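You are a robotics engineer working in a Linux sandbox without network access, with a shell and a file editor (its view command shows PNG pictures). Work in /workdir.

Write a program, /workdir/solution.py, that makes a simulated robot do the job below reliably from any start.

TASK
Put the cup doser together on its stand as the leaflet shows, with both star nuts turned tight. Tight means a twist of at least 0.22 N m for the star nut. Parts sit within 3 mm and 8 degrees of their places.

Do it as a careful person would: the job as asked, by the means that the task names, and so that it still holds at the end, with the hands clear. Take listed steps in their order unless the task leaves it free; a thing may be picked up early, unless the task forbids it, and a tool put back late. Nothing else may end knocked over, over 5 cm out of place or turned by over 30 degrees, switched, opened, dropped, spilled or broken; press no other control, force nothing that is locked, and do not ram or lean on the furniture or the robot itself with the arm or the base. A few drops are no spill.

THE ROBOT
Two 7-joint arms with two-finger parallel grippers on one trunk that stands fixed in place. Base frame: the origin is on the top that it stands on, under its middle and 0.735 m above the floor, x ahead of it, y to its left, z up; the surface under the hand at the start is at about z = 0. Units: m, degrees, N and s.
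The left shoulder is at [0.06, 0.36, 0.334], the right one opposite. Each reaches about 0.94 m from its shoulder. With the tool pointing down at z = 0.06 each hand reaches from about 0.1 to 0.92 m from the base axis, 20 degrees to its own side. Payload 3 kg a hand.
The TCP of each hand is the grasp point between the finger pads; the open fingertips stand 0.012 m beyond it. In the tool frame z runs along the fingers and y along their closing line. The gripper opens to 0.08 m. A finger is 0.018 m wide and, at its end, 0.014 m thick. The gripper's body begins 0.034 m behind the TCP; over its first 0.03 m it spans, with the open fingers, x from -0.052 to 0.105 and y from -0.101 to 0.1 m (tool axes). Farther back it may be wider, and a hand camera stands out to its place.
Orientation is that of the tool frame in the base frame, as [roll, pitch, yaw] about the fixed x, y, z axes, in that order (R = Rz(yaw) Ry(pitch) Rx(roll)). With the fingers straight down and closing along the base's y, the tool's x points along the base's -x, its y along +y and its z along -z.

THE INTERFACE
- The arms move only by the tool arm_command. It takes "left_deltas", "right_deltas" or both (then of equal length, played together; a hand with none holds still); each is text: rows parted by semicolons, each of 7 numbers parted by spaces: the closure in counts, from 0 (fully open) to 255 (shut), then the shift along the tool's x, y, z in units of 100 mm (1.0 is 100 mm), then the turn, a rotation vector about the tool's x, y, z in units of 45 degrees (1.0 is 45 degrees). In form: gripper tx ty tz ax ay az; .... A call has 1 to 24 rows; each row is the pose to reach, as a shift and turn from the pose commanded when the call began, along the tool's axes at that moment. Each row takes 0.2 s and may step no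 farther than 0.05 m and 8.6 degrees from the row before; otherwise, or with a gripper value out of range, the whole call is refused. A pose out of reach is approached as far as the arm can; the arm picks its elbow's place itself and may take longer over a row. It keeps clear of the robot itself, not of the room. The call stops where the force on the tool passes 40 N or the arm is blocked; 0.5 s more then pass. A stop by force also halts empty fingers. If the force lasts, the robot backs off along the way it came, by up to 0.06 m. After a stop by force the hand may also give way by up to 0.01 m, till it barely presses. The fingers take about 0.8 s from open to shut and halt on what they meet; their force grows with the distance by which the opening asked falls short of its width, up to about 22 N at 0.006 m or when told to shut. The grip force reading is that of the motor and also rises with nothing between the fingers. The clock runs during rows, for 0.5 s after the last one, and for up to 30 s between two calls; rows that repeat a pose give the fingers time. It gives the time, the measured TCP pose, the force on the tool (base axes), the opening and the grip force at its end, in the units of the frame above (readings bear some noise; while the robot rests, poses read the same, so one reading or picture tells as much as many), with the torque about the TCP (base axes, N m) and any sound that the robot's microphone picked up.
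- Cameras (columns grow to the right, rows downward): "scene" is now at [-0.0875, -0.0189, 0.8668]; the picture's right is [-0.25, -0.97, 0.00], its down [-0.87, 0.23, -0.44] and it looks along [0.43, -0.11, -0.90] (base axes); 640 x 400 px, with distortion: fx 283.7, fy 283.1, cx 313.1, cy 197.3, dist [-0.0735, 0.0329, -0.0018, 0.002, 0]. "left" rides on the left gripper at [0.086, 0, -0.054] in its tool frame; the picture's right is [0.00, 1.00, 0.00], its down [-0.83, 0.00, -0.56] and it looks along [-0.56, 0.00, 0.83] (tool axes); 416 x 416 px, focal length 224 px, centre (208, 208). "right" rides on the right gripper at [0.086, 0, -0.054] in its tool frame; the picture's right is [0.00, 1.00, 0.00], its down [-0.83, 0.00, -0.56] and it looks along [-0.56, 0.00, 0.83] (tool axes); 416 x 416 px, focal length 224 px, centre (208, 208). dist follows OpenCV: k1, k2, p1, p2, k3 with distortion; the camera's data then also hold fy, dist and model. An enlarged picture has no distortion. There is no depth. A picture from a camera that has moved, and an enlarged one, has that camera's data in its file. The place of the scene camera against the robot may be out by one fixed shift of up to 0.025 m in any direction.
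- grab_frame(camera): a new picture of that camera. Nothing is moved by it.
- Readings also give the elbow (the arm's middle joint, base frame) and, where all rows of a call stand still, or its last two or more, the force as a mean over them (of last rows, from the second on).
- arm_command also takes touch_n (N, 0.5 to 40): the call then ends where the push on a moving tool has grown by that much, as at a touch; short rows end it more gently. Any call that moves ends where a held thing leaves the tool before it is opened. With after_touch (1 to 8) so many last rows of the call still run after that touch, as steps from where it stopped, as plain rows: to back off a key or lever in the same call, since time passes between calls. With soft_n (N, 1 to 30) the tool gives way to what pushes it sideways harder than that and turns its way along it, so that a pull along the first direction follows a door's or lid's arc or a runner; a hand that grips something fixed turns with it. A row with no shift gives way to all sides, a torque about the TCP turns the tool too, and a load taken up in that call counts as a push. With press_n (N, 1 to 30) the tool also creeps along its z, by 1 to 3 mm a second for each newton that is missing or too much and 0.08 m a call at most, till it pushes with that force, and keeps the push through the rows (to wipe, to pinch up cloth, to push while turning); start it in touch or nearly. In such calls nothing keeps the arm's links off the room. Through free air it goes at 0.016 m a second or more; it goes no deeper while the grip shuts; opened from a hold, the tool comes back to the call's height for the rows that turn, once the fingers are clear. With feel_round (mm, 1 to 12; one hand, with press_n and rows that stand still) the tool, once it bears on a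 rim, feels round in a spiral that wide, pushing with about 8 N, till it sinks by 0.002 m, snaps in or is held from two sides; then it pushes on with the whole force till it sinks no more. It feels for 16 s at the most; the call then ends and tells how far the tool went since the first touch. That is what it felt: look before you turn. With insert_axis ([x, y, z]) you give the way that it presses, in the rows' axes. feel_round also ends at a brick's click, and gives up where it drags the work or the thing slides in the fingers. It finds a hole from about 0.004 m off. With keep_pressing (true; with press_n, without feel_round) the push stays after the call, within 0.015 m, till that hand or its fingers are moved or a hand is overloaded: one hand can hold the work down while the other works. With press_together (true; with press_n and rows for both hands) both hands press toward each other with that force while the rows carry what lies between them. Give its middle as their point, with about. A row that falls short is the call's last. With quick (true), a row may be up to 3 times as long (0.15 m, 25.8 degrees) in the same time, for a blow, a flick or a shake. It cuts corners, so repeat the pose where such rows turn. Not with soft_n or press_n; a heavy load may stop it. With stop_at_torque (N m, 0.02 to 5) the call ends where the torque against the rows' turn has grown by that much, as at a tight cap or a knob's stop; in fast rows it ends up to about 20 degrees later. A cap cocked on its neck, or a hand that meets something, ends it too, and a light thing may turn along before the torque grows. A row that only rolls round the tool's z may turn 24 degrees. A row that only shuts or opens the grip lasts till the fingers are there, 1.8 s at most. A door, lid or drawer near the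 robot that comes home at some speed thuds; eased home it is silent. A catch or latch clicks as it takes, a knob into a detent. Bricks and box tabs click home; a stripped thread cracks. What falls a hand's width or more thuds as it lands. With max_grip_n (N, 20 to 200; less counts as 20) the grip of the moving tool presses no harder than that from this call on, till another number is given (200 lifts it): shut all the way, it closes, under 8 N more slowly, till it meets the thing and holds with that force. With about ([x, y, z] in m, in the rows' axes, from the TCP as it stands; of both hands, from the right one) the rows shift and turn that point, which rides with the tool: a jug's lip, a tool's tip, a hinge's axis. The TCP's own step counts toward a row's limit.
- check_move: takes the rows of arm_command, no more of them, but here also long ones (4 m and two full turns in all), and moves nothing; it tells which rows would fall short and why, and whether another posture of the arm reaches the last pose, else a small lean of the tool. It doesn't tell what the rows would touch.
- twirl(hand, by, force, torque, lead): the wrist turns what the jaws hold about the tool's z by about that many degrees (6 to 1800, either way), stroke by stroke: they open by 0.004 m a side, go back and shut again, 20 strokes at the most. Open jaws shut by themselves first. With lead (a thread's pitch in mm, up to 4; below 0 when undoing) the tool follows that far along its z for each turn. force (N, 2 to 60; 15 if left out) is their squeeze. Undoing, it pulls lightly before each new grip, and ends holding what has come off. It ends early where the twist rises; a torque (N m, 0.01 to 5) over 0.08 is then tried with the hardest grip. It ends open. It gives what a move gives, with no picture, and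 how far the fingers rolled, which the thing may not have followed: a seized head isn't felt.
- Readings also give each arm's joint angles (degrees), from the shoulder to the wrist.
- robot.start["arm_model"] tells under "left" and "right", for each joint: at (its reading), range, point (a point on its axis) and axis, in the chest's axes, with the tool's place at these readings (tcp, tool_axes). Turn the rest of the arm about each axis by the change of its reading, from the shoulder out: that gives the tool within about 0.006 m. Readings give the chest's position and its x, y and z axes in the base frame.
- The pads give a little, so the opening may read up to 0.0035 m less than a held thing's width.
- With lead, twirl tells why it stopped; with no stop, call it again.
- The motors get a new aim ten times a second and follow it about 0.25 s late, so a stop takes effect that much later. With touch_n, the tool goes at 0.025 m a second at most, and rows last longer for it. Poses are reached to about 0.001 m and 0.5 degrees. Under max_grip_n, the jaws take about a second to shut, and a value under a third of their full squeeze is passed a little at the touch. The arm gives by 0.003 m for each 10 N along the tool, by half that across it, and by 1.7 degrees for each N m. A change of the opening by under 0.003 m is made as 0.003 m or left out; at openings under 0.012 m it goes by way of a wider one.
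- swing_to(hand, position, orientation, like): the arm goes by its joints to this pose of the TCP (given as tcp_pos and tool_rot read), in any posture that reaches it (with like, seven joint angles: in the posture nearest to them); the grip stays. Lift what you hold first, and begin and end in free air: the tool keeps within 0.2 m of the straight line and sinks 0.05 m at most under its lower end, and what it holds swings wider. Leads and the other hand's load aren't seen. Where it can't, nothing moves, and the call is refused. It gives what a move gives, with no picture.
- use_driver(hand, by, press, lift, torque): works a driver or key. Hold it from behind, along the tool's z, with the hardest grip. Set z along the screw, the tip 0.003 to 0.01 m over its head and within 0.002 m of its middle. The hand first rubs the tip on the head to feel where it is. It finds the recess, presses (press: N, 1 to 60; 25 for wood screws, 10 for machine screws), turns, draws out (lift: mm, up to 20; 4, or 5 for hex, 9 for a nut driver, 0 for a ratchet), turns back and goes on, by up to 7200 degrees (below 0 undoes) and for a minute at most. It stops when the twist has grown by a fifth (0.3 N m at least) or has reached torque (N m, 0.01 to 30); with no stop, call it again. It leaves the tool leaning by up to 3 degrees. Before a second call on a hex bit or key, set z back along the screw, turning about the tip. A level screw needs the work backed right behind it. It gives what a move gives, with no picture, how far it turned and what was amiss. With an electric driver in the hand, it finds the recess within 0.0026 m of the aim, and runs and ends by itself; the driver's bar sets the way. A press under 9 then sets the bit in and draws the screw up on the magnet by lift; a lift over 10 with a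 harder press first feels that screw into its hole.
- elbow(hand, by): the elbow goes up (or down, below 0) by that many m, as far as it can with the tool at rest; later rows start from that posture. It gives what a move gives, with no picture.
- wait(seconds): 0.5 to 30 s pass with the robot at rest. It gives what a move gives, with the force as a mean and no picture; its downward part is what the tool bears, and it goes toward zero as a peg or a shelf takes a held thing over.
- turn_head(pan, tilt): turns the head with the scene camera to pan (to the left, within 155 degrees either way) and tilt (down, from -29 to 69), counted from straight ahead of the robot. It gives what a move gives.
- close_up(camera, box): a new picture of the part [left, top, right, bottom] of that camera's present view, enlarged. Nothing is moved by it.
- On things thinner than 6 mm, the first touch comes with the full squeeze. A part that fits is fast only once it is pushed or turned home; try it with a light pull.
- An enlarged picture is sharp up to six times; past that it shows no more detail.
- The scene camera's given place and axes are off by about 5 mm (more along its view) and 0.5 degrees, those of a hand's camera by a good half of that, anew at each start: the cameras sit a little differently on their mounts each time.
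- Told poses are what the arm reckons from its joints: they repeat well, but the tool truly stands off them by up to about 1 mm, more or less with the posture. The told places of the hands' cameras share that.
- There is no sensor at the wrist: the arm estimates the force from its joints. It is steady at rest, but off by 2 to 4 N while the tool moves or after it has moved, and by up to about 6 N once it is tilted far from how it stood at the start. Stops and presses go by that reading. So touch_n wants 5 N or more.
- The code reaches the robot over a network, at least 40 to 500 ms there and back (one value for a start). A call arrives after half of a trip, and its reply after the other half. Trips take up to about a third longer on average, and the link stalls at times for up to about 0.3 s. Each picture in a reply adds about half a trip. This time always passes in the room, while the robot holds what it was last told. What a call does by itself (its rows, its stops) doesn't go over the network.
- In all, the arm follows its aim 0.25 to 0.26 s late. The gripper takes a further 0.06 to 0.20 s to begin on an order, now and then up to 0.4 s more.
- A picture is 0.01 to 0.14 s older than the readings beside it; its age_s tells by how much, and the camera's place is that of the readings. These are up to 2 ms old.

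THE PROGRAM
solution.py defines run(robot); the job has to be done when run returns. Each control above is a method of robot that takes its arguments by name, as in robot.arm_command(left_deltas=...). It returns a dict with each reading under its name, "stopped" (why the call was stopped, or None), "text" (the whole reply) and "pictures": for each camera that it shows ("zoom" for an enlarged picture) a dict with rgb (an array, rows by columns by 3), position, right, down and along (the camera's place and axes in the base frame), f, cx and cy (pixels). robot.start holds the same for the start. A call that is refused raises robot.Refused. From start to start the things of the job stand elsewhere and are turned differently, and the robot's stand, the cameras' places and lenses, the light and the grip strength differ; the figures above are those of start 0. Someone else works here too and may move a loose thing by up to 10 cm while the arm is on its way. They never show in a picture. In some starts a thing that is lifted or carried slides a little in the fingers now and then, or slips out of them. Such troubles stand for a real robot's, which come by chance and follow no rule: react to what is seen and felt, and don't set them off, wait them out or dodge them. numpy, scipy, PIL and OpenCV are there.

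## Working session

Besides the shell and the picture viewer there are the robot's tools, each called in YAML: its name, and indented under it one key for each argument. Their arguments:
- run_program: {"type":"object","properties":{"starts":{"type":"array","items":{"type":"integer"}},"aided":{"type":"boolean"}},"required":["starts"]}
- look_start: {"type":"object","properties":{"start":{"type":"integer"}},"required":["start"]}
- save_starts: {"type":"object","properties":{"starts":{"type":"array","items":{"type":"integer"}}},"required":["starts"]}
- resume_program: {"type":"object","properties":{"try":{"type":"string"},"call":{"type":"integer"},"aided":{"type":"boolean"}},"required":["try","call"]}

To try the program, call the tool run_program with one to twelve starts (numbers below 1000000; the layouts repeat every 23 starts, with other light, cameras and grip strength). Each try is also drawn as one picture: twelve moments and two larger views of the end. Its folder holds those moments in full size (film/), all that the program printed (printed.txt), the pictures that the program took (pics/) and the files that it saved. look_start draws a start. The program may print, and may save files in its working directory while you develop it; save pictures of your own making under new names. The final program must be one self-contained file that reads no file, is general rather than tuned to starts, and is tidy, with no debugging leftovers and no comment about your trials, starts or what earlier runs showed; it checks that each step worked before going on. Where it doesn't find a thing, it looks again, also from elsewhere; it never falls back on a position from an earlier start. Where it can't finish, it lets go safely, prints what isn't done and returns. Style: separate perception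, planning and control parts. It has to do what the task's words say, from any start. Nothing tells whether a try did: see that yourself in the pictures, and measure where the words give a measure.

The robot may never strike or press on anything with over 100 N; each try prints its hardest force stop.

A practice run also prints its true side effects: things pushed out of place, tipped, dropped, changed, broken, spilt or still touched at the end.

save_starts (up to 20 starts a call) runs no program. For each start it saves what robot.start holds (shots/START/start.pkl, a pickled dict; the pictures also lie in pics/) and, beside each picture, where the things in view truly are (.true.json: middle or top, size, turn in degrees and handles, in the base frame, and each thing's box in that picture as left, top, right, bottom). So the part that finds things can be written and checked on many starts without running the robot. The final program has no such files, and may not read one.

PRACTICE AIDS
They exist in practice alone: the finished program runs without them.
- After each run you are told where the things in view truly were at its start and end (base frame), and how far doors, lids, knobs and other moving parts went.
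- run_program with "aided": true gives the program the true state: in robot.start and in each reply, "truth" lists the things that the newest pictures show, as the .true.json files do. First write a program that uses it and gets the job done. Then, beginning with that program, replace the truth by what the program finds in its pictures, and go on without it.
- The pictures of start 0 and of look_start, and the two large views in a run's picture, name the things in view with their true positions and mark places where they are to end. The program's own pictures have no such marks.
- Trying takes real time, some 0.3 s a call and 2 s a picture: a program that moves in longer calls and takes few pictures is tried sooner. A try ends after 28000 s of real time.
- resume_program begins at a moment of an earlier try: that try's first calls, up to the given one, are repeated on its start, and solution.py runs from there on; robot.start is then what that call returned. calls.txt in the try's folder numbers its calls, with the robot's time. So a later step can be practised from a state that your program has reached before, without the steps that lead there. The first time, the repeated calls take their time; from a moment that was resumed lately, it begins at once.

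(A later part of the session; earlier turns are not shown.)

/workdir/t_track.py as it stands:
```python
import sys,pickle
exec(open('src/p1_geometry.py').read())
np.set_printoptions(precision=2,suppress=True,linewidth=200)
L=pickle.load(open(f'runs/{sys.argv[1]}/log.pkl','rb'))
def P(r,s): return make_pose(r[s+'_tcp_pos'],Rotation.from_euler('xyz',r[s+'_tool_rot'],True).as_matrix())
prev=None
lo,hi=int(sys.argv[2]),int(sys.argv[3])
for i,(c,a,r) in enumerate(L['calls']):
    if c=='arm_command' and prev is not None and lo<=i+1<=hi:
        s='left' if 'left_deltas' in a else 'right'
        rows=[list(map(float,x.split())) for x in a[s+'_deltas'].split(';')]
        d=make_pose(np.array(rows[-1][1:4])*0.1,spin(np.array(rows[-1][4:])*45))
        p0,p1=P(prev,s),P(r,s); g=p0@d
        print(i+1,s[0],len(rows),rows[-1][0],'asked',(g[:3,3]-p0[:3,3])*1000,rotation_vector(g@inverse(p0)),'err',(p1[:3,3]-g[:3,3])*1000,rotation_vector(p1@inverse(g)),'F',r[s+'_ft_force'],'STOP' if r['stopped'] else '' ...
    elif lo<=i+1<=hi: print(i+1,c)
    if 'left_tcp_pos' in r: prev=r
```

```bash
cd /workdir && grep -n "====" runs/015_start8/dev.txt | cut -c1-120; echo; sed -n '/==== 11/,/==== 13/p' runs/015_start8/dev.txt | cut -c1-330
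```

```text
29:[54] fit_part ==== 0 post sleeve t=184.8 real=181 cpu=57
48:[74] fit_part ==== 1 thrust ring t=236.9 real=234 cpu=59
80:[93] fit_part ==== 2 cup disc t=281.6 real=283 cpu=63
111:[114] fit_part ==== 3 dosing cup t=330.5 real=330 cpu=66
116:[116] fit_part ==== 3 dosing cup t=339.3 real=337 cpu=67
132:[124] fit_part ==== 3 dosing cup t=361.8 real=362 cpu=70
138:[125] fit_part ==== 3 dosing cup t=366.4 real=368 cpu=70
160:[139] fit_part ==== 4 dosing cup t=398.4 real=407 cpu=71
192:[160] fit_part ==== 5 dosing cup t=448.1 real=457 cpu=74
225:[182] fit_part ==== 6 dosing cup t=507.2 real=516 cpu=76
259:[204] fit_part ==== 7 dosing cup t=558.9 real=575 cpu=79
288:[223] fit_part ==== 8 dosing cup t=606.0 real=640 cpu=81
318:[243] fit_part ==== 9 dose spacer t=649.9 real=691 cpu=82
362:[272] fit_part ==== 10 liner disc t=733.4 real=776 cpu=86
393:[292] fit_part ==== 11 cup liner t=776.1 real=822 cpu=88
431:[317] fit_part ==== 11 cup liner t=859.0 real=915 cpu=92
453:[328] fit_part ==== 11 cup liner t=893.4 real=978 cpu=92
478:[342] fit_part ==== 11 cup liner t=932.2 real=1071 cpu=93
502:[355] fit_part ==== 11 cup liner t=960.7 real=1129 cpu=94
521:[366] fit_part ==== 11 cup liner t=995.1 real=1235 cpu=94
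550:[384] fit_part ==== 12 cup liner t=1039.7 real=1357 cpu=96
583:[406] fit_part ==== 13 cup liner t=1099.4 real=1445 cpu=99
614:[427] fit_part ==== 14 cup liner t=1151.3 real=1561 cpu=101
647:[450] fit_part ==== 15 cup liner t=1208.9 real=1683 cpu=104
705:[491] fit_part ==== 16 cup liner t=1330.4 real=1906 cpu=113
767:[535] fit_part ==== 17 scraper t=1449.4 real=2091 cpu=119
797:[555] fit_part ==== 17 scraper t=1512.2 real=2276 cpu=120
867:[611] fit_part ==== 17 scraper t=1687.4 real=2441 cpu=140

[292] fit_part ==== 11 cup liner t=776.1 real=822 cpu=88
[293]   extra {'t': 780.6, 'stops so far': '1, the hardest at 45 N'}
[294]   extra {'t': 786.5, 'stops so far': '1, the hardest at 45 N'}
[295]   extra {'t': 790.1, 'stops so far': '1, the hardest at 45 N'}
[295]   swung right 1 [-43.6   7.5 -49.4  94.6   5.7  80.5  -3.8] dq [ 46.   2. -49.  -0.   6.   0.  -4.] elbow off 0.025 err 0.0030 0.14
[296]   extra {'t': 792.8, 'stops so far': '1, the hardest at 45 N'}
[297]   extra {'t': 799.0, 'stops so far': '1, the hardest at 45 N'}
[298]   extra {'t': 804.8, 'stops so far': '1, the hardest at 45 N'}
[299]   extra {'t': 807.4, 'stops so far': '1, the hardest at 45 N'}
[300]   extra {'t': 810.1, 'stops so far': '1, the hardest at 45 N'}
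[300]   swung left 4 [ 67.4  36.2  -1.6  99.6   1.3  44.2 -40. ] dq [ 1. -0. -1. -0.  1.  0. -0.] elbow off 0.002 err 0.0004 0.10
[301]   locate p74 review cup liner sup 0.72 shown 0.97 col 0.81 d [ 1.1  -1.49  0.  ] r [-0.01 -0.02 -4.01]
[301]   locate p74 review cup liner sup 0.76 shown 0.83 col 0.91 d [-0.24 -1.13 -0.06] r [ -0.01   0.04 -12.26]
[301]   locate p74 review star nut sup 0.58 shown 1.00 col 1.00 d [ 0.89 -0.24  0.86] r [-0.03  0.08  0.43]
[301] grip left cup liner [0.333, -0.251] cost 18.9 tilt 0 q [ 67.4  36.2  -1.6  99.6   1.3  44.2 -40. ] t=810.1 real=844 cpu=91
[302]   extra {'t': 815.0, 'stops so far': '1, the hardest at 45 N'}
[303]   locate p75 grip cup liner sup 0.68 shown 0.95 col 0.89 d [-0.01  0.07 -0.01] r [ 0.01 -0.02 -3.17]
[304]   extra {'t': 818.0, 'stops so far': '1, the hardest at 45 N'}
[305]   extra {'t': 819.7, 'stops so far': '1, the hardest at 45 N'}
[306]   extra {'t': 821.9, 'stops so far': '1, the hardest at 45 N'}
[306] line_up left w 0.0325 held [-0.1292  0.     44.2986] t=821.9 real=851 cpu=91
[307]   extra {'t': 825.7, 'stops so far': '1, the hardest at 45 N'}
[307]   swung left 2 [ 60.1  19.3  -3.4 115.1   1.6  45.4 -49. ] dq [ 6. -0. -6.  0.  3. -0. -2.] elbow off 0.010 err 0.0008 0.37
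[308]   fit p76 measure_load cup liner sup 0.67 shown 0.87 col 0.91 d [ 0.06 -0.71 -0.16] r [ 0.36 -0.01 -0.  ]
[308]   locate p76 measure_load cup liner sup 0.68 shown 0.87 col 0.92 d [-0.17 -1.05 -0.51] r [0.63 0.22 0.36]
[308]   fit p76 sight_seat liner disc sup 0.68 shown 0.43 col 0.84 d [1.07 0.97 0.29] r [ 0.    0.01 -0.12]
[309]   extra {'t': 830.7, 'stops so far': '1, the hardest at 45 N'}
[310]   fit p77 measure_load cup liner sup 0.70 shown 0.87 col 0.87 d [-0.2   0.02 -0.09] r [0.17 0.01 0.01]
[310]   locate p77 measure_load cup liner sup 0.70 shown 0.87 col 0.87 d [-0.29 -0.05 -0.21] r [0.34 0.13 0.02]
[310]   fit p77 sight_seat liner disc sup 0.73 shown 0.25 col 0.69 d [-0.12 -0.41  0.2 ] r [-0.    0.01 -0.16]
[311]   extra {'t': 833.0, 'stops so far': '1, the hardest at 45 N'}
[312]   extra {'t': 834.4, 'stops so far': '1, the hardest at 45 N'}
[313]   extra {'t': 835.8, 'stops so far': '1, the hardest at 45 N'}
[314]   extra {'t': 838.9, 'stops so far': '1, the hardest at 45 N'}
[315]   call arm_command left {'touch_n': 6} stopped: stopped in row 4 (left hand): the force on the tool changed by as much as was asked [0.3915, -0.1447, 0.1077] F [-0.7, -0.6, 1.1] T [0.12, -0.02, -0.07] w 0.0325 {'t': 840.6, 'stops so far': '1, the hardest at 45 N'}
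[316]   call arm_command left {'press_n': 8, 'feel_round': 3} stopped: stopped in row 3 (left hand): it sank and bears again, or is held from two sides [0.3907, -0.1423, 0.0992] F [0.2, -1.2, 0.4] T [0.0, 0.08, -0.08] w 0.0319 {'t': 856.8, 'the left tool went since the first touch': [-0.0006, 0.0027, -0.008], 'stops so far': '1,
[317]   extra {'t': 859.0, 'stops so far': '1, the hardest at 45 N'}
[317] >> Trying again: the cup liner did not go in.
[317] fit_part ==== 11 cup liner t=859.0 real=915 cpu=92
[317] line_up left w 0.0319 held [-0.8311  0.0448 44.5476] t=859.0 real=915 cpu=92
[318]   extra {'t': 861.3, 'stops so far': '1, the hardest at 45 N'}
[318]   swung left 1 [ 58.4  18.9  -1.8 115.8   0.8  44.7 -49.5] dq [ 2. -0. -2.  0.  1. -0. -1.] elbow off 0.004 err 0.0008 0.38
[319]   fit p78 measure_load cup liner sup 0.41 shown 0.84 col 0.90 d [ 0.04 -0.43  0.26] r [-0.1  -0.02 -0.  ]
[319]   locate p78 measure_load cup liner sup 0.64 shown 0.84 col 0.91 d [-0.18 -3.16  0.62] r [-3.43  0.22  2.3 ]
[319]   fit p78 sight_seat liner disc sup 0.12 shown 0.45 col 0.89 d [-0.65 -0.92  0.08] r [0.   0.   1.01]
[320]   extra {'t': 864.4, 'stops so far': '1, the hardest at 45 N'}
[320]   swung left 1 [ 59.2  20.1  -2.2 113.2  -1.9  48.9 -49.1] dq [ 3. -0. -3.  0.  1. -0. -1.] elbow off 0.005 err 0.0004 0.19
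[321]   fit p79 measure_load cup liner sup 0.64 shown 0.84 col 0.93 d [ 0.01 -0.09  0.03] r [-0.05 -0.05  0.26]
[321]   locate p79 measure_load cup liner sup 0.63 shown 0.84 col 0.93 d [ 0.06 -0.28 -0.12] r [-0.05 -0.21 -2.13]
[321]   fit p79 sight_seat liner disc sup 0.13 shown 0.43 col 0.88 d [-0.67 -0.15  0.07] r [-0.    0.    1.05]
[322]   extra {'t': 869.5, 'stops so far': '1, the hardest at 45 N'}
[323]   fit p80 measure_load cup liner sup 0.66 shown 0.84 col 0.90 d [0.09 0.16 0.05] r [ 0.05 -0.05  0.15]
[323]   locate p80 measure_load cup liner sup 0.67 shown 0.84 col 0.90 d [0.24 0.33 0.17] r [ 0.07 -0.2   0.31]
[323]   fit p80 sight_seat liner disc sup 0.73 shown 0.25 col 0.69 d [-0.17 -0.04  0.02] r [ 0.    0.01 -0.05]
[324]   extra {'t': 871.7, 'stops so far': '1, the hardest at 45 N'}
[325]   extra {'t': 874.7, 'stops so far': '1, the hardest at 45 N'}
[326]   call arm_command left {'touch_n': 6} stopped: stopped in row 4 (left hand): the force on the tool changed by as much as was asked [0.3911, -0.1443, 0.1062] F [0.5, -1.7, 1.3] T [0.28, 0.09, 0.15] w 0.0319 {'t': 876.6, 'stops so far': '1, the hardest at 45 N'}
[327]   call arm_command left {'press_n': 8, 'feel_round': 3} stopped: stopped in row 3 (left hand): it sank and bears again, or is held from two sides [0.3908, -0.1438, 0.0996] F [0.1, -0.3, -0.6] T [0.09, 0.02, 0.05] w 0.0319 {'t': 891.1, 'the left tool went since the first touch': [-0.0003, 0.0005, -0.0065], 'stops so far': '
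[328]   extra {'t': 893.4, 'stops so far': '1, the hardest at 45 N'}
[328] >> Trying again: the cup liner did not go in.
[328] fit_part ==== 11 cup liner t=893.4 real=978 cpu=92
[328] line_up left w 0.0319 held [-3.8326  0.8079 43.8925] t=893.4 real=978 cpu=92
[329]   extra {'t': 895.6, 'stops so far': '1, the hardest at 45 N'}
[329]   swung left 1 [ 58.1  20.   -1.  113.3  -2.4  48.7 -49. ] dq [-1. -0.  1.  0. -1. -0.  1.] elbow off 0.002 err 0.0005 0.40
[330]   fit p81 measure_load cup liner sup 0.41 shown 0.84 col 0.90 d [0.1  0.5  0.23] r [-0.31  0.06  0.05]
[330]   locate p81 measure_load cup liner sup 0.61 shown 0.84 col 0.92 d [-0.65 -2.69  0.19] r [-3.88  0.89  1.21]
[330]   fit p81 sight_seat liner disc sup 0.77 shown 0.43 col 0.84 d [-0.17  0.08  0.4 ] r [0.   0.01 0.21]
[331]   extra {'t': 898.6, 'stops so far': '1, the hardest at 45 N'}
[331]   swung left 1 [ 59.2  21.4  -1.5 110.7  -5.4  53.  -48. ] dq [ 3. -0. -3.  0.  1. -0. -1.] elbow off 0.005 err 0.0011 0.32
[332]   fit p82 measure_load cup liner sup 0.62 shown 0.84 col 0.94 d [ 0.03 -0.08  0.01] r [-0.02 -0.01  0.07]
[332]   locate p82 measure_load cup liner sup 0.62 shown 0.84 col 0.94 d [ 0.06 -0.06  0.04] r [-0.04 -0.04 -0.03]
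[332]   fit p82 sight_seat liner disc sup 0.75 shown 0.42 col 0.84 d [0.1  0.32 0.05] r [0.01 0.01 0.02]
[333]   extra {'t': 903.7, 'stops so far': '1, the hardest at 45 N'}
[334]   fit p83 measure_load cup liner sup 0.63 shown 0.85 col 0.91 d [0.09 0.35 0.02] r [ 0.1  -0.04  0.06]
[334]   locate p83 measure_load cup liner sup 0.64 shown 0.85 col 0.90 d [0.25 0.68 0.21] r [ 0.3  -0.18  0.21]
[334]   fit p83 sight_seat liner disc sup 0.71 shown 0.22 col 0.67 d [-0.05 -0.39  0.04] r [ 0.    0.01 -0.15]
[335]   extra {'t': 906.0, 'stops so far': '1, the hardest at 45 N'}
[336]   extra {'t': 907.5, 'stops so far': '1, the hardest at 45 N'}
[337]   extra {'t': 909.0, 'stops so far': '1, the hardest at 45 N'}
[338]   extra {'t': 912.1, 'stops so far': '1, the hardest at 45 N'}
[339]   extra {'t': 913.5, 'stops so far': '1, the hardest at 45 N'}
[340]   call arm_command left {'touch_n': 6} stopped: stopped in row 4 (left hand): the force on the tool changed by as much as was asked [0.3907, -0.1447, 0.1059] F [-1.0, -0.3, 0.6] T [0.14, -0.02, 0.09] w 0.0319 {'t': 915.4, 'stops so far': '1, the hardest at 45 N'}
[341]   call arm_command left {'press_n': 8, 'feel_round': 3} stopped: stopped in row 3 (left hand): it sank and bears again, or is held from two sides [0.39, -0.1434, 0.1005] F [-1.5, -0.5, -0.5] T [0.18, -0.01, -0.01] w 0.0319 {'t': 930.0, 'the left tool went since the first touch': [-0.0008, 0.001, -0.0055], 'stops so far': '
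[342]   extra {'t': 932.2, 'stops so far': '1, the hardest at 45 N'}
[342] >> Trying again: the cup liner did not go in.
[342] fit_part ==== 11 cup liner t=932.2 real=1071 cpu=93
[342] line_up left w 0.0319 held [-6.2811  1.0356 43.5601] t=932.2 real=1071 cpu=93
[343]   extra {'t': 934.5, 'stops so far': '1, the hardest at 45 N'}
[343]   swung left 1 [ 58.3  21.5  -0.4 110.5  -5.7  53.3 -47.8] dq [-2.  0.  2. -0. -1.  0.  1.] elbow off 0.003 err 0.0010 0.22
[344]   fit p84 measure_load cup liner sup 0.41 shown 0.84 col 0.89 d [0.2  0.46 0.39] r [-0.37  0.05  0.28]
[344]   locate p84 measure_load cup liner sup 0.60 shown 0.84 col 0.91 d [-0.65 -2.68  0.03] r [-3.77  0.95  1.63]
[344]   fit p84 sight_seat liner disc sup 0.70 shown 0.43 col 0.84 d [-0.   -0.09  0.23] r [0.01 0.01 0.09]
[345]   extra {'t': 937.6, 'stops so far': '1, the hardest at 45 N'}
[345]   swung left 1 [ 59.4  22.8  -0.9 108.   -8.5  57.1 -47.2] dq [ 0.  0. -0. -0.  0. -0. -0.] elbow off 0.001 err 0.0003 0.05
[346]   fit p85 measure_load cup liner sup 0.59 shown 0.85 col 0.95 d [-0.04  0.04  0.01] r [ 0.04  0.08 -0.35]
[346]   locate p85 measure_load cup liner sup 0.59 shown 0.85 col 0.94 d [-0.05  0.16  0.1 ] r [ 0.11  0.12 -0.54]
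[346]   fit p85 sight_seat liner disc sup 0.79 shown 0.43 col 0.84 d [-0.11 -0.11  0.3 ] r [0.01 0.01 0.01]
[347]   extra {'t': 942.7, 'stops so far': '1, the hardest at 45 N'}
[348]   fit p86 measure_load cup liner sup 0.58 shown 0.84 col 0.92 d [0.01 0.15 0.05] r [ 0.08 -0.01 -0.07]
[348]   locate p86 measure_load cup liner sup 0.58 shown 0.85 col 0.92 d [0.09 0.45 0.25] r [ 0.27 -0.03 -0.28]
[348]   fit p86 sight_seat liner disc sup 0.75 shown 0.23 col 0.66 d [ 0.11 -0.15 -0.01] r [ 0.01  0.01 -0.06]
[349]   extra {'t': 945.1, 'stops so far': '1, the hardest at 45 N'}
[350]   extra {'t': 946.7, 'stops so far': '1, the hardest at 45 N'}
[351]   extra {'t': 948.1, 'stops so far': '1, the hardest at 45 N'}
[352]   extra {'t': 951.1, 'stops so far': '1, the hardest at 45 N'}
[353]   call arm_command left {'touch_n': 6} stopped: stopped in row 4 (left hand): the force on the tool changed by as much as was asked [0.3908, -0.1451, 0.1063] F [-1.7, -1.2, 0.7] T [0.23, -0.17, 0.06] w 0.0319 {'t': 952.9, 'stops so far': '1, the hardest at 45 N'}
[354]   call arm_command left {'press_n': 8, 'feel_round': 3} stopped: stopped in row 3 (left hand): it sank and bears again, or is held from two sides [0.3893, -0.1435, 0.1048] F [1.3, 2.1, 0.0] T [0.04, 0.1, 0.04] w 0.0319 {'t': 958.5, 'the left tool went since the first touch': [-0.0016, 0.0017, -0.0009], 'stops so far': '1, 
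[355]   extra {'t': 960.7, 'stops so far': '1, the hardest at 45 N'}
[355] >> Trying again: the cup liner did not go in.
[355] fit_part ==== 11 cup liner t=960.7 real=1129 cpu=94
[355] line_up left w 0.0319 held [-8.8348  1.2001 43.1735] t=960.7 real=1129 cpu=94
[356]   extra {'t': 963.1, 'stops so far': '1, the hardest at 45 N'}
[356]   swung left 1 [ 57.6  22.8   1.1 108.   -9.4  57.  -46. ] dq [-3.  0.  3. -0. -1.  0.  1.] elbow off 0.005 err 0.0005 0.19
[357]   fit p87 measure_load cup liner sup 0.52 shown 0.85 col 0.90 d [0.14 0.32 0.5 ] r [-0.35 -0.    0.45]
[357]   locate p87 measure_load cup liner sup 0.57 shown 0.85 col 0.91 d [-0.51 -1.48  0.04] r [-2.15  0.68  0.34]
[357]   fit p87 sight_seat liner disc sup 0.78 shown 0.42 col 0.84 d [-0.13  0.42  0.24] r [0.01 0.01 0.21]
[358]   extra {'t': 968.2, 'stops so far': '1, the hardest at 45 N'}
[359]   fit p88 measure_load cup liner sup 0.57 shown 0.85 col 0.87 d [0.11 0.15 0.35] r [-0.2   0.08 -0.05]
[359]   locate p88 measure_load cup liner sup 0.58 shown 0.84 col 0.88 d [-0.45 -1.26 -0.15] r [-1.48  0.62 -0.23]
[359]   fit p88 sight_seat liner disc sup 0.73 shown 0.23 col 0.66 d [ 0.53 -0.04 -0.03] r [ 0.01  0.01 -0.06]
[360]   extra {'t': 970.6, 'stops so far': '1, the hardest at 45 N'}
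[361]   extra {'t': 972.0, 'stops so far': '1, the hardest at 45 N'}
[362]   extra {'t': 973.4, 'stops so far': '1, the hardest at 45 N'}
[363]   extra {'t': 976.5, 'stops so far': '1, the hardest at 45 N'}
[364]   call arm_command left {'touch_n': 6} stopped: stopped in row 4 (left hand): the force on the tool changed by as much as was asked [0.3913, -0.1449, 0.1057] F [-1.9, 1.3, 0.2] T [-0.04, -0.12, -0.02] w 0.0319 {'t': 978.3, 'stops so far': '1, the hardest at 45 N'}
[365]   call arm_command left {'press_n': 8, 'feel_round': 3} stopped: stopped in row 3 (left hand): it sank and bears again, or is held from two sides [0.3906, -0.1436, 0.0996] F [-1.1, 1.5, -0.6] T [0.01, -0.03, -0.02] w 0.0319 {'t': 992.8, 'the left tool went since the first touch': [-0.0005, 0.0012, -0.0058], 'stops so far':
[366]   extra {'t': 995.1, 'stops so far': '1, the hardest at 45 N'}
[366] >> Trying again: the cup liner did not go in.
[366] fit_part ==== 11 cup liner t=995.1 real=1235 cpu=94
[366] line_up left w 0.0319 held [-8.1593  1.2513 42.4288] t=995.1 real=1235 cpu=94
[367]   extra {'t': 997.4, 'stops so far': '1, the hardest at 45 N'}
[367]   swung left 1 [ 55.4  23.3   3.6 107.3 -10.9  58.  -45.5] dq [-5.  0.  6. -0. -2.  0.  2.] elbow off 0.010 err 0.0003 0.17
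[368]   fit p89 measure_load cup liner sup 0.36 shown 0.84 col 0.80 d [0.19 0.34 0.25] r [-0.27  0.08  0.02]
[368]   locate p89 measure_load cup liner sup 0.56 shown 0.85 col 0.82 d [-0.59 -1.88  0.44] r [-3.52  1.13  0.67]
[368]   fit p89 sight_seat liner disc sup 0.80 shown 0.43 col 0.84 d [-0.59  0.26  0.21] r [ 0.01  0.01 -0.01]
[369]   extra {'t': 1001.9, 'stops so far': '1, the hardest at 45 N'}
[369]   swung left 1 [ 56.9  26.8  -1.  100.8   3.3  66.9   2.8] dq [ 3. -0. -4.  0.  2. -0. -1.] elbow off 0.007 err 0.0005 0.16
[370]   fit p90 measure_load cup liner sup 0.56 shown 0.84 col 0.87 d [-0.01 -0.22  0.01] r [-0.03  0.03 -0.15]
[370]   locate p90 measure_load cup liner sup 0.56 shown 0.85 col 0.89 d [ 1.55 -2.07 -1.41] r [-1.29 -1.06  0.1 ]
[370]   fit p90 sight_seat liner disc sup 0.78 shown 0.47 col 0.83 d [ 0.34 -0.15  0.3 ] r [0.   0.01 0.07]
[371]   extra {'t': 1007.0, 'stops so far': '1, the hardest at 45 N'}
[372]   fit p91 measure_load cup liner sup 0.54 shown 0.84 col 0.85 d [0.13 0.14 0.02] r [ 0.03 -0.05  0.21]
[372]   locate p91 measure_load cup liner sup 0.57 shown 0.85 col 0.87 d [ 1.14 -1.25 -0.98] r [-0.95 -0.78  0.13]
[372]   fit p91 sight_seat liner disc sup 0.73 shown 0.24 col 0.57 d [0.13 0.05 0.15] r [-0.   -0.    0.02]
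[373]   extra {'t': 1009.4, 'stops so far': '1, the hardest at 45 N'}
[374]   extra {'t': 1010.9, 'stops so far': '1, the hardest at 45 N'}
[375]   extra {'t': 1012.2, 'stops so far': '1, the hardest at 45 N'}
[376]   call arm_command left {'touch_n': 6} stopped: stopped in row 10 (left hand): the force on the tool changed by as much as was asked [0.392, -0.1453, 0.1088] F [0.3, 0.7, -1.4] T [0.09, 0.1, 0.06] w 0.0319 {'t': 1015.5, 'stops so far': '1, the hardest at 45 N'}
[377]   call arm_command left {'press_n': 8, 'feel_round': 3} stopped: stopped in row 3 (left hand): it sank and bears again, or is held from two sides [0.3904, -0.1438, 0.1023] F [-1.8, -1.0, 0.5] T [0.17, 0.01, -0.01] w 0.0319 {'t': 1026.3, 'the left tool went since the first touch': [-0.0016, 0.0017, -0.0061], 'stops so far':
[378]   extra {'t': 1028.0, 'stops so far': '1, the hardest at 45 N'}
[379]   call arm_command left {'touch_n': 6} stopped: stopped in row 2 (left hand): the force on the tool changed by as much as was asked [0.3914, -0.1436, 0.1027] F [-2.9, -0.8, 0.0] T [0.26, -0.15, -0.09] w 0.0319 {'t': 1029.5, 'stops so far': '1, the hardest at 45 N'}
[380]   call arm_command left {'press_n': 8, 'feel_round': 3} stopped: stopped in row 3 (left hand): it sank and bears again, or is held from two sides [0.3904, -0.1444, 0.0899] F [-1.0, 1.1, 1.0] T [0.06, 0.0, 0.01] w 0.0319 {'t': 1034.3, 'the left tool went since the first touch': [-0.0011, -0.0006, -0.0126], 'stops so far': '
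[381]   extra {'t': 1036.0, 'stops so far': '1, the hardest at 45 N'}
[382]   extra {'t': 1037.4, 'stops so far': '1, the hardest at 45 N'}
[383]   extra {'t': 1039.7, 'stops so far': '1, the hardest at 45 N'}
[384]   fit p92 sight_seat liner disc sup 0.80 shown 0.94 col 0.83 d [-0.4   0.42  0.53] r [ 0.01 -0.   -0.  ]
[384] >> CONFIRM cup liner 0.7 0.93 0.71 2.4
[384] fit_part ==== 12 cup liner t=1039.7 real=1357 cpu=96
[385]   extra {'t': 1048.2, 'stops so far': '1, the hardest at 45 N'}
[386]   extra {'t': 1053.4, 'stops so far': '1, the hardest at 45 N'}
[386]   swung left 1 [-28.6  11.5 -67.6  95.   11.   80.8  -7.5] dq [ 61.   6. -68.   0.  11.   1.  -8.] elbow off 0.046 err 0.0010 0.32
[387]   extra {'t': 1056.6, 'stops so far': '1, the hardest at 45 N'}
[388]   extra {'t': 1062.4, 'stops so far': '1, the hardest at 45 N'}
[389]   extra {'t': 1064.0, 'stops so far': '1, the hardest at 45 N'}
[389]   swung right 1 [-45.   23.9  28.3 125.6 -20.1  34.4 -32.2] dq [-28.   3.  27.  -0. -19.   1.  13.] elbow off 0.057 err 0.0007 0.33
[390]   locate p93 review cup liner sup 0.72 shown 1.00 col 0.96 d [-0.81  0.66 -0.13] r [ 0.11 -0.04  0.11]
[390] grip right cup liner [0.594, -0.514] cost 19.1 tilt 0 q [-45.   23.9  28.3 125.6 -20.1  34.4 -32.2] t=1064.0 real=1378 cpu=98
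[391]   extra {'t': 1068.8, 'stops so far': '1, the hardest at 45 N'}
[392]   locate p94 grip cup liner sup 0.65 shown 1.00 col 0.98 d [-0.54 -0.02  0.42] r [-0.05  0.18 -1.51]
[393]   extra {'t': 1071.8, 'stops so far': '1, the hardest at 45 N'}
[394]   extra {'t': 1073.7, 'stops so far': '1, the hardest at 45 N'}
[395]   extra {'t': 1075.9, 'stops so far': '1, the hardest at 45 N'}
[395] line_up right w 0.0322 held [ 0.2961  0.     43.502 ] t=1075.9 real=1388 cpu=98
[396]   extra {'t': 1080.3, 'stops so far': '1, the hardest at 45 N'}
[396]   swung right 1 [ -9.9  -3.9  43.  146.1   4.4  37.   44.2] dq [-47.  -1.  48.  -0.   4.   0.  -3.] elbow off 0.017 err 0.0008 0.30
[397]   fit p95 measure_load cup liner sup 0.55 shown 0.84 col 0.96 d [ 1.31 -0.09 -0.22] r [ 0.01  0.11 -0.02]
[397]   locate p95 measure_load cup liner sup 0.55 shown 0.84 col 0.97 d [ 2.25 -0.38 -0.99] r [0.03 0.28 2.45]
[397]   fit p95 sight_seat liner disc sup 0.86 shown 0.39 col 0.74 d [-0.95 -0.39  0.29] r [-0.   -0.01  0.24]
[398]   extra {'t': 1085.4, 'stops so far': '1, the hardest at 45 N'}
[399]   fit p96 measure_load cup liner sup 0.61 shown 0.84 col 0.89 d [-0.01 -0.12 -0.12] r [ 0.03  0.16 -0.02]
[399]   locate p96 measure_load cup liner sup 0.62 shown 0.83 col 0.89 d [ 0.16 -0.14 -0.31] r [ 0.11  0.29 -0.74]
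[399]   fit p96 sight_seat liner disc sup 0.82 shown 0.24 col 0.62 d [ 0.18 -0.05  0.31] r [-0.   -0.   -0.04]
[400]   extra {'t': 1087.7, 'stops so far': '1, the hardest at 45 N'}
[401]   call arm_command right {'touch_n': 6} stopped: stopped in row 10 (right hand): the force on the tool changed by as much as was asked [0.4371, -0.1171, 0.1098] F [1.3, -0.6, 1.0] T [0.17, 0.34, 0.03] w 0.0322 {'t': 1090.8, 'stops so far': '1, the hardest at 45 N'}
[402]   call arm_command right {'press_n': 8, 'feel_round': 3} stopped: stopped in row 3 (right hand): it sank and bears again, or is held from two sides [0.4385, -0.1177, 0.0906] F [0.8, -0.6, -1.3] T [0.1, 0.0, 0.03] w 0.0319 {'t': 1094.3, 'the right tool went since the first touch': [0.0008, -0.0006, -0.0183], 'stops so far':
[403]   extra {'t': 1095.7, 'stops so far': '1, the hardest at 45 N'}
[404]   extra {'t': 1097.1, 'stops so far': '1, the hardest at 45 N'}
[405]   extra {'t': 1099.4, 'stops so far': '1, the hardest at 45 N'}
[406]   fit p97 sight_seat liner disc sup 0.80 shown 0.78 col 0.78 d [ 0.01 -0.02  0.54] r [ 0.01 -0.01 -0.19]
[406] >> CONFIRM cup liner 0.69 0.87 0.78 4.7
[406] fit_part ==== 13 cup liner t=1099.4 real=1445 cpu=99
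```

```bash
cd /workdir && sed -n '/==== 17/,$p' runs/015_start8/dev.txt | cut -c1-400 | head -40; head -30 runs/015_start8/dev.txt | cut -c1-260; ls runs/015_start8 runs/015_start8/film
```

```text
[535] fit_part ==== 17 scraper t=1449.4 real=2091 cpu=119
[536]   extra {'t': 1451.9, 'stops so far': '1, the hardest at 45 N'}
[537]   extra {'t': 1457.4, 'stops so far': '1, the hardest at 45 N'}
[537]   swung left 2 [ 25.9  21.6  -9.4 125.6   6.8  33.1 -81.6] dq [ 9.  0. -9.  0.  6. -0. -5.] elbow off 0.018 err 0.0004 0.32
[538]   locate p124 review scraper sup 0.82 shown 1.00 col 0.69 d [-1.7  -1.29 -0.38] r [ 0.01  0.02 -0.15]
[538] grip left scraper [0.597, 0.235] cost 11.6 tilt 0 q [ 25.9  21.6  -9.4 125.6   6.8  33.1 -81.6] t=1457.4 real=2098 cpu=119
[539]   extra {'t': 1462.5, 'stops so far': '1, the hardest at 45 N'}
[540]   locate p125 grip scraper sup 0.77 shown 1.00 col 0.79 d [0.08 0.4  0.3 ] r [0.23 0.05 0.1 ]
[541]   extra {'t': 1465.8, 'stops so far': '1, the hardest at 45 N'}
[542]   extra {'t': 1468.0, 'stops so far': '1, the hardest at 45 N'}
[543]   extra {'t': 1470.7, 'stops so far': '1, the hardest at 45 N'}
[543] line_up left w 0.0298 held [ 0.1616  0.     18.6999] t=1470.7 real=2112 cpu=119
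[544]   extra {'t': 1475.7, 'stops so far': '1, the hardest at 45 N'}
[544]   swung left 2 [ 58.2  29.    1.6 103.7  -1.6  47.3 -29. ] dq [-3. -0.  3.  0. -2. -0.  2.] elbow off 0.006 err 0.0011 0.24
[545]   fit p126 measure_load scraper sup 0.62 shown 0.87 col 0.83 d [ 0.11 -0.3   0.12] r [-0.17 -0.02 -0.04]
[545]   locate p126 measure_load scraper sup 0.65 shown 0.87 col 0.83 d [ 0.12 -0.39  0.14] r [-0.48 -0.25 -0.11]
[545]   fit p126 sight_seat stand sup 0.91 shown 0.12 d [ 0.24 -0.19 -0.02] r [ 0.02 -0.   -0.21]
[546]   extra {'t': 1479.7, 'stops so far': '1, the hardest at 45 N'}
[547]   fit p127 measure_load scraper sup 0.61 shown 0.87 col 0.83 d [0.08 0.1  0.1 ] r [ 0.08 -0.01  0.02]
[547]   locate p127 measure_load scraper sup 0.61 shown 0.87 col 0.83 d [0.16 0.2  0.16] r [ 0.13 -0.11  0.15]
[547]   fit p127 sight_seat stand sup 0.93 shown 0.10 d [0.33 0.63 0.22] r [ 0.   -0.01 -0.06]
[548]   extra {'t': 1482.0, 'stops so far': '1, the hardest at 45 N'}
[549]   extra {'t': 1483.5, 'stops so far': '1, the hardest at 45 N'}
[550]   extra {'t': 1484.9, 'stops so far': '1, the hardest at 45 N'}
[551]   call arm_command left {'touch_n': 6} stopped: stopped in row 8 (left hand): the force on the tool changed by as much as was asked [0.3906, -0.2023, 0.1178] F [0.6, -3.0, -2.8] T [-0.13, 0.08, -0.17] w 0.0298 {'t': 1487.7, 'stops so far': '1, the hardest at 45 N'}
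[552]   call arm_command left {'press_n': 8, 'feel_round': 3} stopped: None [0.3901, -0.2033, 0.102] F [5.9, -7.8, 5.3] T [0.14, 0.05, -0.05] w 0.0295 {'t': 1506.5, 'the left tool went since the first touch': [-0.0007, -0.0009, -0.0044], 'stops so far': '1, the hardest at 45 N'}
[553]   extra {'t': 1507.9, 'stops so far': '1, the hardest at 45 N'}
[554]   extra {'t': 1510.2, 'stops so far': '1, the hardest at 45 N'}
[555]   extra {'t': 1512.2, 'stops so far': '1, the hardest at 45 N'}
[555] >> Trying again: the left hand was stopped on its way.
[555] fit_part ==== 17 scraper t=1512.2 real=2276 cpu=120
[555] take_stock  t=1512.2 real=2276 cpu=120
[556]   extra {'t': 1518.3, 'stops so far': '1, the hardest at 45 N'}
[557]   extra {'t': 1523.4, 'stops so far': '1, the hardest at 45 N'}
[557]   swung left 2 [-23.5  13.5 -74.1  94.8  13.2  81.5  -8.9] dq [ 66.   8. -74.  -0.  13.   2.  -9.] elbow off 0.056 err 0.0047 0.36
[558]   extra {'t': 1526.7, 'stops so far': '1, the hardest at 45 N'}
[566]   discover [128, 129, 130, 131, 132, 133, 134, 135] ['star nut [0.529, -0.212]', 'star nut [0.207, -0.207]'] missing ['scraper']
[567]   extra {'t': 1547.9, 'stops so far': '1, the hardest at 45 N'}
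[567]   swung right 1 [-60.8 -23.3   9.8 156.4  -4.   65.1 -19.9] dq [-9. -1.  9.  0.  4. -0. -3.] elbow off 0.021 err 0.0005 0.30
[568]   discover [136] [] missing ['scraper']
[2]   swung left 1 [-47.5   7.  -45.2  94.8   4.9  80.3  -3.5] dq [ 42.   2. -45.  -0.   5.   0.  -4.] elbow off 0.022 err 0.0010 0.14
[5]   swung right 1 [-47.4   6.8 -45.3  95.1   5.   80.1  -3.3] dq [ 43.   2. -45.   0.   5.   0.  -3.] elbow off 0.021 err 0.0004 0.17
[13]   swung left 2 [  53.5   17.3    1.   118.    -0.2   44.7 -155.2] dq [-0.  0. -0. -0.  0.  0. -0.] elbow off 0.002 err 0.0025 0.25
[15]   locate p1 calibrate stand sup 0.26 shown 1.00 d [-16.12  30.35  -3.12] r [-1.28 -0.78  0.39]
[15]   fit p1 calibrate stand sup 0.39 shown 1.00 d [ 2.7  -0.14  0.46] r [-0.27 -0.51 -0.14]
[15] >> Trying again: the stand was not where it had been seen.
[18]   swung left 2 [-20.2  19.9 -81.3  94.6  19.8  82.6 -13.7] dq [ 70.  15. -81.  -0.  20.   3. -14.] elbow off 0.085 err 0.0016 0.14
[26]   swung left 2 [  54.5   16.9    0.6  118.1   -0.9   44.9 -124.2] dq [-1. -0.  1. -0. -1.  0.  1.] elbow off 0.001 err 0.0019 0.51
[28]   locate p3 calibrate stand sup 0.72 shown 1.00 d [-7.77 30.21 -2.38] r [-0.33 -0.23  1.1 ]
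[28]   fit p3 calibrate stand sup 0.72 shown 1.00 d [ 0.   -0.   -0.01] r [-0.01 -0.01  0.01]
[30]   locate p4 calibrate stand sup 0.70 shown 0.77 d [ 3.31  1.07 -2.06] r [ 0.1  -0.49 -0.17]
[30]   fit p4 calibrate stand sup 0.70 shown 0.77 d [0.01 0.02 0.03] r [ 0.01 -0.01 -0.  ]
[32]   locate p5 calibrate stand sup 0.77 shown 1.00 d [-0.59  3.66 -2.52] r [ 0.23 -0.15 -0.07]
[32]   fit p5 calibrate stand sup 0.77 shown 1.00 d [-0.    0.   -0.01] r [ 0.   -0.01  0.  ]
[32] calibrated [-0.4594  0.1673 -2.7891] [-0.0213 -0.4767  0.1405] [ 0.3907 -0.0894 -0.    ] -90.11946939569812
[32] take_stock  t=101.8 real=81 cpu=12
[34]   swung left 2 [-21.3  16.8 -78.1  95.   16.6  81.7 -11.2] dq [ 69.  12. -78.   0.  17.   2. -11.] elbow off 0.072 err 0.0013 0.17
[43]   discover [6, 7, 8, 9, 10, 11, 12, 13] ['thrust ring [0.198, -0.013]', 'cup disc [0.428, 0.188]', 'scraper [0.598, 0.236]', 'liner disc [0.392, -0.389]', 'cup liner [0.473, -0.636]', 'cup liner [0.333, -0.251]', 'cup liner [0.472, -0.513]', 'cup liner [0
[45]   swung right 1 [-10.4 -10.6  51.3 150.2  13.4  37.1  29.6] dq [-44.  -4.  46.  -0.  12.   1.  -9.] elbow off 0.044 err 0.0010 0.32
[47]   locate p14 calibrate stand sup 0.76 shown 1.00 d [ 1.79 -2.3  -2.36] r [ 0.02  0.13 -0.13]
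[47]   fit p14 calibrate stand sup 0.76 shown 1.00 d [-0. -0. -0.] r [-0.  0.  0.]
[49]   locate p15 calibrate stand sup 0.64 shown 0.99 d [-0.29  2.85 -2.71] r [-0.18 -0.12  0.12]
[49]   fit p15 calibrate stand sup 0.64 shown 0.99 d [ 0.   -0.01  0.01] r [-0.    0.   -0.01]
[51]   locate p16 calibrate stand sup 0.71 shown 1.00 d [-3.53 -0.11 -2.74] r [-0.11 -0.47  0.03]
[51]   fit p16 calibrate stand sup 0.70 shown 1.00 d [-0.   -0.   -0.03] r [ 0.   -0.02  0.02]
[51] calibrated [ 1.2773 -1.0688 -3.4413] [-0.2304  0.0804 -0.1944] [ 0.3906 -0.0904 -0.    ] -89.98895561479463
[53]   swung right 1 [-47.7 -22.7  -3.6 156.1  -9.1  65.8 -15.7] dq [ 4.  0. -4. -0. -2.  0.  1.] elbow off 0.009 err 0.0003 0.11
[54]   discover [17] ['dose spacer [0.325, -0.518]', 'cup liner [0.145, -0.569]'] missing []
[54] fit_part ==== 0 post sleeve t=184.8 real=181 cpu=57
[56]   swung right 1 [-19.3  24.3  18.2 116.5 -11.5  41.1 -38.8] dq [-19.   1.  19.  -1. -12.   1.   8.] elbow off 0.039 err 0.0010 0.33
runs/015_start8:
calls.txt
dev.txt
film
film.png
log.pkl
pics
printed.txt
solution.py

runs/015_start8/film:
00_0s.png
01_48s.png
02_102s.png
03_182s.png
04_294s.png
05_406s.png
06_638s.png
07_891s.png
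08_1107s.png
09_1299s.png
10_1609s.png
11_1869s.png
```

```bash
cd /workdir && grep -E "====|  call |CONFIRM|line_up|Trying" runs/015_start8/dev.txt | sed -E "s/'stops so far'.*//; s/the force on the tool changed by as much as was asked/TOUCH/; s/it sank and bears again, or is held from two sides/SANK/; s/arm_command//; s/stopped: stopped in//" | cut -c1-230 | awk '!/==== (3|4|5|6|7|8) /' | sed -n '1,200p' | grep -v "^\[3[12345][0-9]\]\|^\[36"
```

```text
[15] >> Trying again: the stand was not where it had been seen.
[54] fit_part ==== 0 post sleeve t=184.8 real=181 cpu=57
[62] line_up right w 0.0295 held [ 0.0997  0.     69.5995] t=205.0 real=197 cpu=58
[70]   call  right {'touch_n': 6}  row 4 (right hand): TOUCH [0.3903, -0.2019, 0.0923] F [1.1, 0.5, -2.8] T [0.27, 0.25, -0.13] w 0.0295 {'t': 227.2}
[71]   call  right {'press_n': 8, 'feel_round': 3}  row 3 (right hand): the force on the tool passed its limit at 45 N (the readings are from after the stop) [0.3907, -0.2012, 0.0838] F [0.3, 1.1, -0.4] T [0.05, 0.18, 0.02] w 0.02
[74] >> CONFIRM post sleeve 0.57 0.88 0.05 1.1
[74] fit_part ==== 1 thrust ring t=236.9 real=234 cpu=59
[82] line_up right w 0.0422 held [-0.1336  0.     13.7999] t=260.2 real=255 cpu=62
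[93] >> CONFIRM thrust ring 0.72 0.65 0.46 2.3
[93] fit_part ==== 2 cup disc t=281.6 real=283 cpu=63
[101] line_up right w 0.0415 held [ 0.3473  0.     26.8003] t=301.4 real=300 cpu=65
[110]   call  right {'touch_n': 6}  row 11 (right hand): TOUCH [0.3898, -0.0907, 0.0801] F [0.9, 0.6, -3.1] T [0.11, 0.25, -0.04] w 0.0415 {'t': 321.1, 
[111]   call  right {'press_n': 8, 'feel_round': 3}  row 3 (right hand): SANK [0.3896, -0.0905, 0.0722] F [0.7, -1.3, -2.0] T [0.31, 0.18, 0.02] w 0.0415 {'t': 326.9, 'the right tool went since the first touch': [-0.0004, 0.0002, 
[114] >> CONFIRM cup disc 0.68 0.85 0.99 -0.2
[116] >> Trying again: the right arm was stopped on its way.
[123] line_up right w 0.0295 held [ 0.0026  0.     38.2001] t=356.2 real=353 cpu=69
[124] >> Trying again: swing_to was refused: it found no way there; nothing moved.
[124] line_up right w 0.0295 held [ 0.0026  0.     38.2001] t=361.8 real=362 cpu=70
[125] >> Trying again: swing_to was refused: it found no way there; nothing moved.
[125] line_up right w 0.0295 held [ 0.0026  0.     38.2001] t=366.4 real=368 cpu=70
[139] >> CONFIRM dosing cup 0.6 0.69 0.26 -2.3
[147] line_up right w 0.0295 held [ 0.0261  0.     38.7016] t=418.1 real=422 cpu=73
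[160] >> CONFIRM dosing cup 0.67 0.89 0.7 -0.9
[172] line_up left w 0.0288 held [ 0.1587  0.     38.9   ] t=483.8 real=484 cpu=76
[182] >> CONFIRM dosing cup 0.66 0.69 0.27 -1.8
[191] line_up left w 0.0295 held [-0.4865  0.     38.5988] t=531.0 real=536 cpu=78
[204] >> CONFIRM dosing cup 0.62 0.7 0.36 -1.6
[213] line_up left w 0.0288 held [-0.4471  0.     37.599 ] t=582.8 real=596 cpu=80
[223] >> CONFIRM dosing cup 0.71 0.72 0.61 -1.9
[231] line_up left w 0.0295 held [ 0.1328  0.     38.7997] t=624.3 real=655 cpu=82
[243] >> CONFIRM dosing cup 0.68 0.5 0.53 -2.9
[243] fit_part ==== 9 dose spacer t=649.9 real=691 cpu=82
[257] line_up right w 0.0406 held [ 0.0694  0.     16.8001] t=695.0 real=726 cpu=84
[272] >> CONFIRM dose spacer 0.75 0.59 0.79 -0.6
[272] fit_part ==== 10 liner disc t=733.4 real=776 cpu=86
[280] line_up right w 0.0418 held [-0.0522  0.     24.5988] t=753.5 real=792 cpu=87
[292] >> CONFIRM liner disc 0.8 0.99 0.92 0.8
[292] fit_part ==== 11 cup liner t=776.1 real=822 cpu=88
[306] line_up left w 0.0325 held [-0.1292  0.     44.2986] t=821.9 real=851 cpu=91
[376]   call  left {'touch_n': 6}  row 10 (left hand): TOUCH [0.392, -0.1453, 0.1088] F [0.3, 0.7, -1.4] T [0.09, 0.1, 0.06] w 0.0319 {'t': 1015.5, 
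[377]   call  left {'press_n': 8, 'feel_round': 3}  row 3 (left hand): SANK [0.3904, -0.1438, 0.1023] F [-1.8, -1.0, 0.5] T [0.17, 0.01, -0.01] w 0.0319 {'t': 1026.3, 'the left tool went since the first touch': [-0.0016, 0.0017, -
[379]   call  left {'touch_n': 6}  row 2 (left hand): TOUCH [0.3914, -0.1436, 0.1027] F [-2.9, -0.8, 0.0] T [0.26, -0.15, -0.09] w 0.0319 {'t': 1029.5, 
[380]   call  left {'press_n': 8, 'feel_round': 3}  row 3 (left hand): SANK [0.3904, -0.1444, 0.0899] F [-1.0, 1.1, 1.0] T [0.06, 0.0, 0.01] w 0.0319 {'t': 1034.3, 'the left tool went since the first touch': [-0.0011, -0.0006, -0.
[384] >> CONFIRM cup liner 0.7 0.93 0.71 2.4
[384] fit_part ==== 12 cup liner t=1039.7 real=1357 cpu=96
[395] line_up right w 0.0322 held [ 0.2961  0.     43.502 ] t=1075.9 real=1388 cpu=98
[401]   call  right {'touch_n': 6}  row 10 (right hand): TOUCH [0.4371, -0.1171, 0.1098] F [1.3, -0.6, 1.0] T [0.17, 0.34, 0.03] w 0.0322 {'t': 1090.8, 
[402]   call  right {'press_n': 8, 'feel_round': 3}  row 3 (right hand): SANK [0.4385, -0.1177, 0.0906] F [0.8, -0.6, -1.3] T [0.1, 0.0, 0.03] w 0.0319 {'t': 1094.3, 'the right tool went since the first touch': [0.0008, -0.0006, -
[406] >> CONFIRM cup liner 0.69 0.87 0.78 4.7
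[406] fit_part ==== 13 cup liner t=1099.4 real=1445 cpu=99
[414] line_up right w 0.0332 held [ 0.2259  0.     44.3007] t=1118.6 real=1466 cpu=101
[423]   call  right {'touch_n': 6}  row 7 (right hand): TOUCH [0.4376, -0.0641, 0.0933] F [0.8, 1.4, -1.4] T [0.1, 0.27, -0.08] w 0.0332 {'t': 1139.0, 
[424]   call  right {'press_n': 8, 'feel_round': 3}  row 3 (right hand): SANK [0.4392, -0.0633, 0.09] F [-0.9, -1.1, 1.5] T [0.22, 0.15, -0.07] w 0.0332 {'t': 1147.6, 'the right tool went since the first touch': [0.0011, 0.0, -0.0
[427] >> CONFIRM cup liner 0.74 0.88 0.79 4.0
[427] fit_part ==== 14 cup liner t=1151.3 real=1561 cpu=101
[435] line_up right w 0.0329 held [ 0.4309  0.     44.1994] t=1171.8 real=1578 cpu=103
[443]   call  right {'touch_n': 6}  row 10 (right hand): TOUCH [0.3911, -0.0358, 0.1096] F [1.0, -1.2, 0.9] T [0.26, 0.09, 0.04] w 0.0329 {'t': 1190.7, 
[445]   call  right {'touch_n': 6}  row 3 (right hand): TOUCH [0.3905, -0.0352, 0.1085] F [0.7, 1.4, 1.3] T [0.25, 0.06, -0.01] w 0.0329 {'t': 1194.0, 
[446]   call  right {'press_n': 8, 'feel_round': 3}  row 3 (right hand): SANK [0.3889, -0.0366, 0.0891] F [1.7, -0.2, 1.6] T [0.31, 0.17, 0.18] w 0.0325 {'t': 1203.3, 'the right tool went since the first touch': [-0.0015, -0.0012,
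[450] >> CONFIRM cup liner 0.72 0.89 0.79 1.4
[450] fit_part ==== 15 cup liner t=1208.9 real=1683 cpu=104
[467]   call  left {'touch_n': 5}  row 6 (left hand): TOUCH [0.2995, -0.3072, 0.0444] F [0.9, 2.1, -0.3] T [-0.24, 0.05, -0.02] w 0.0316 {'t': 1266.2, 
[477] line_up left w 0.0325 held [-0.1944  0.     43.3977] t=1287.9 real=1761 cpu=112
[486]   call  left {'touch_n': 6}  row 8 (left hand): TOUCH [0.3435, -0.0635, 0.0911] F [-0.1, 1.3, -0.9] T [-0.12, -0.04, 0.16] w 0.0325 {'t': 1307.7, 
[487]   call  left {'press_n': 8, 'feel_round': 3}  row 3 (left hand): SANK [0.3417, -0.0651, 0.0878] F [0.8, 0.8, -0.2] T [0.04, 0.02, -0.11] w 0.0319 {'t': 1325.0, 'the left tool went since the first touch': [-0.0019, -0.0014, -
[491] >> CONFIRM cup liner 0.73 0.88 0.66 2.8
[491] fit_part ==== 16 cup liner t=1330.4 real=1906 cpu=113
[506]   call  right {'touch_n': 5}  row 6 (right hand): TOUCH [0.334, -0.3156, 0.0415] F [2.2, 1.0, 0.2] T [-0.06, 0.18, 0.12] w 0.0319 {'t': 1375.7, 
[522] line_up left w 0.0325 held [ 0.0955  0.     43.8995] t=1418.5 real=1991 cpu=118
[531]   call  left {'touch_n': 6}  row 3 (left hand): TOUCH [0.3427, -0.1179, 0.1063] F [-1.0, 1.1, 1.1] T [0.02, -0.17, 0.1] w 0.0325 {'t': 1437.2, 
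[532]   call  left {'press_n': 8, 'feel_round': 3}  row 3 (left hand): SANK [0.3407, -0.1168, 0.0888] F [0.1, 0.3, -0.4] T [-0.1, -0.07, 0.01] w 0.0319 {'t': 1445.5, 'the left tool went since the first touch': [-0.002, 0.001, -0.0
[535] >> CONFIRM cup liner 0.71 0.88 0.79 4.2
[535] fit_part ==== 17 scraper t=1449.4 real=2091 cpu=119
[543] line_up left w 0.0298 held [ 0.1616  0.     18.6999] t=1470.7 real=2112 cpu=119
[551]   call  left {'touch_n': 6}  row 8 (left hand): TOUCH [0.3906, -0.2023, 0.1178] F [0.6, -3.0, -2.8] T [-0.13, 0.08, -0.17] w 0.0298 {'t': 1487.7, 
[552]   call  left {'press_n': 8, 'feel_round': 3} stopped: None [0.3901, -0.2033, 0.102] F [5.9, -7.8, 5.3] T [0.14, 0.05, -0.05] w 0.0295 {'t': 1506.5, 'the left tool went since the first touch': [-0.0007, -0.0009, -0.0044], 
[555] >> Trying again: the left hand was stopped on its way.
[555] fit_part ==== 17 scraper t=1512.2 real=2276 cpu=120
[611] >> Trying again: no scraper was found.
[611] fit_part ==== 17 scraper t=1687.4 real=2441 cpu=140
```

```bash
cd /workdir && python3 t_log.py 015_start8 v/a.png 76r 77r 92r 97r && python3 t_track.py 015_start8 309 317
```

```text
309 l 6 255.0 asked [  0.74   1.51 -69.47] [-0.27 -0.    0.13] err [-0.14 -0.01 -0.53] [ 0.27  0.   -0.03] F [-1.8, 0.2, -1.3] 
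310 close_up
311 l 2 255.0 asked [-0.1  -0.35 -0.78] [-0.19 -0.03  0.07] err [-0.1   0.15  0.18] [-0.29  0.15 -0.17] F [-0.7, 1.1, -0.9] 
312 l 2 255.0 asked [ 0.02 -0.08  0.1 ] [ 0.08 -0.06  0.03] err [-0.02  0.08 -0.1 ] [-0.08  0.06  0.07] F [-0.9, 1.0, -1.0] 
313 l 2 255.0 asked [ 0.02 -0.08  0.1 ] [ 0.08 -0.06  0.  ] err [-0.02  0.08 -0.1 ] [-0.08  0.06 -0.  ] F [-0.8, 1.1, -0.9] 
314 l 10 255.0 asked [-0.02 -0.03 -9.9 ] [0. 0. 0.] err [-0.08 -0.77  1.6 ] [ 0.48 -0.13  0.  ] F [-1.8, 0.0, 2.1] 
315 l 8 255.0 asked [ -0.     0.08 -20.41] [0. 0. 0.] err [ 0.8  -0.48 18.01] [-0.12 -0.07  0.  ] F [-0.7, -0.6, 1.1] STOP
316 l 3 255.0 asked [0. 0. 0.] [0. 0. 0.] err [-0.8  2.4 -8.5] [ 0.74  0.41 -2.9 ] F [0.2, -1.2, 0.4] STOP
317 l 6 255.0 asked [ 0.  -0.  89.8] [0. 0. 0.] err [-0.4  0.2 -0.6] [0. 0. 0.] F [0.7, 1.1, -2.2] 
```

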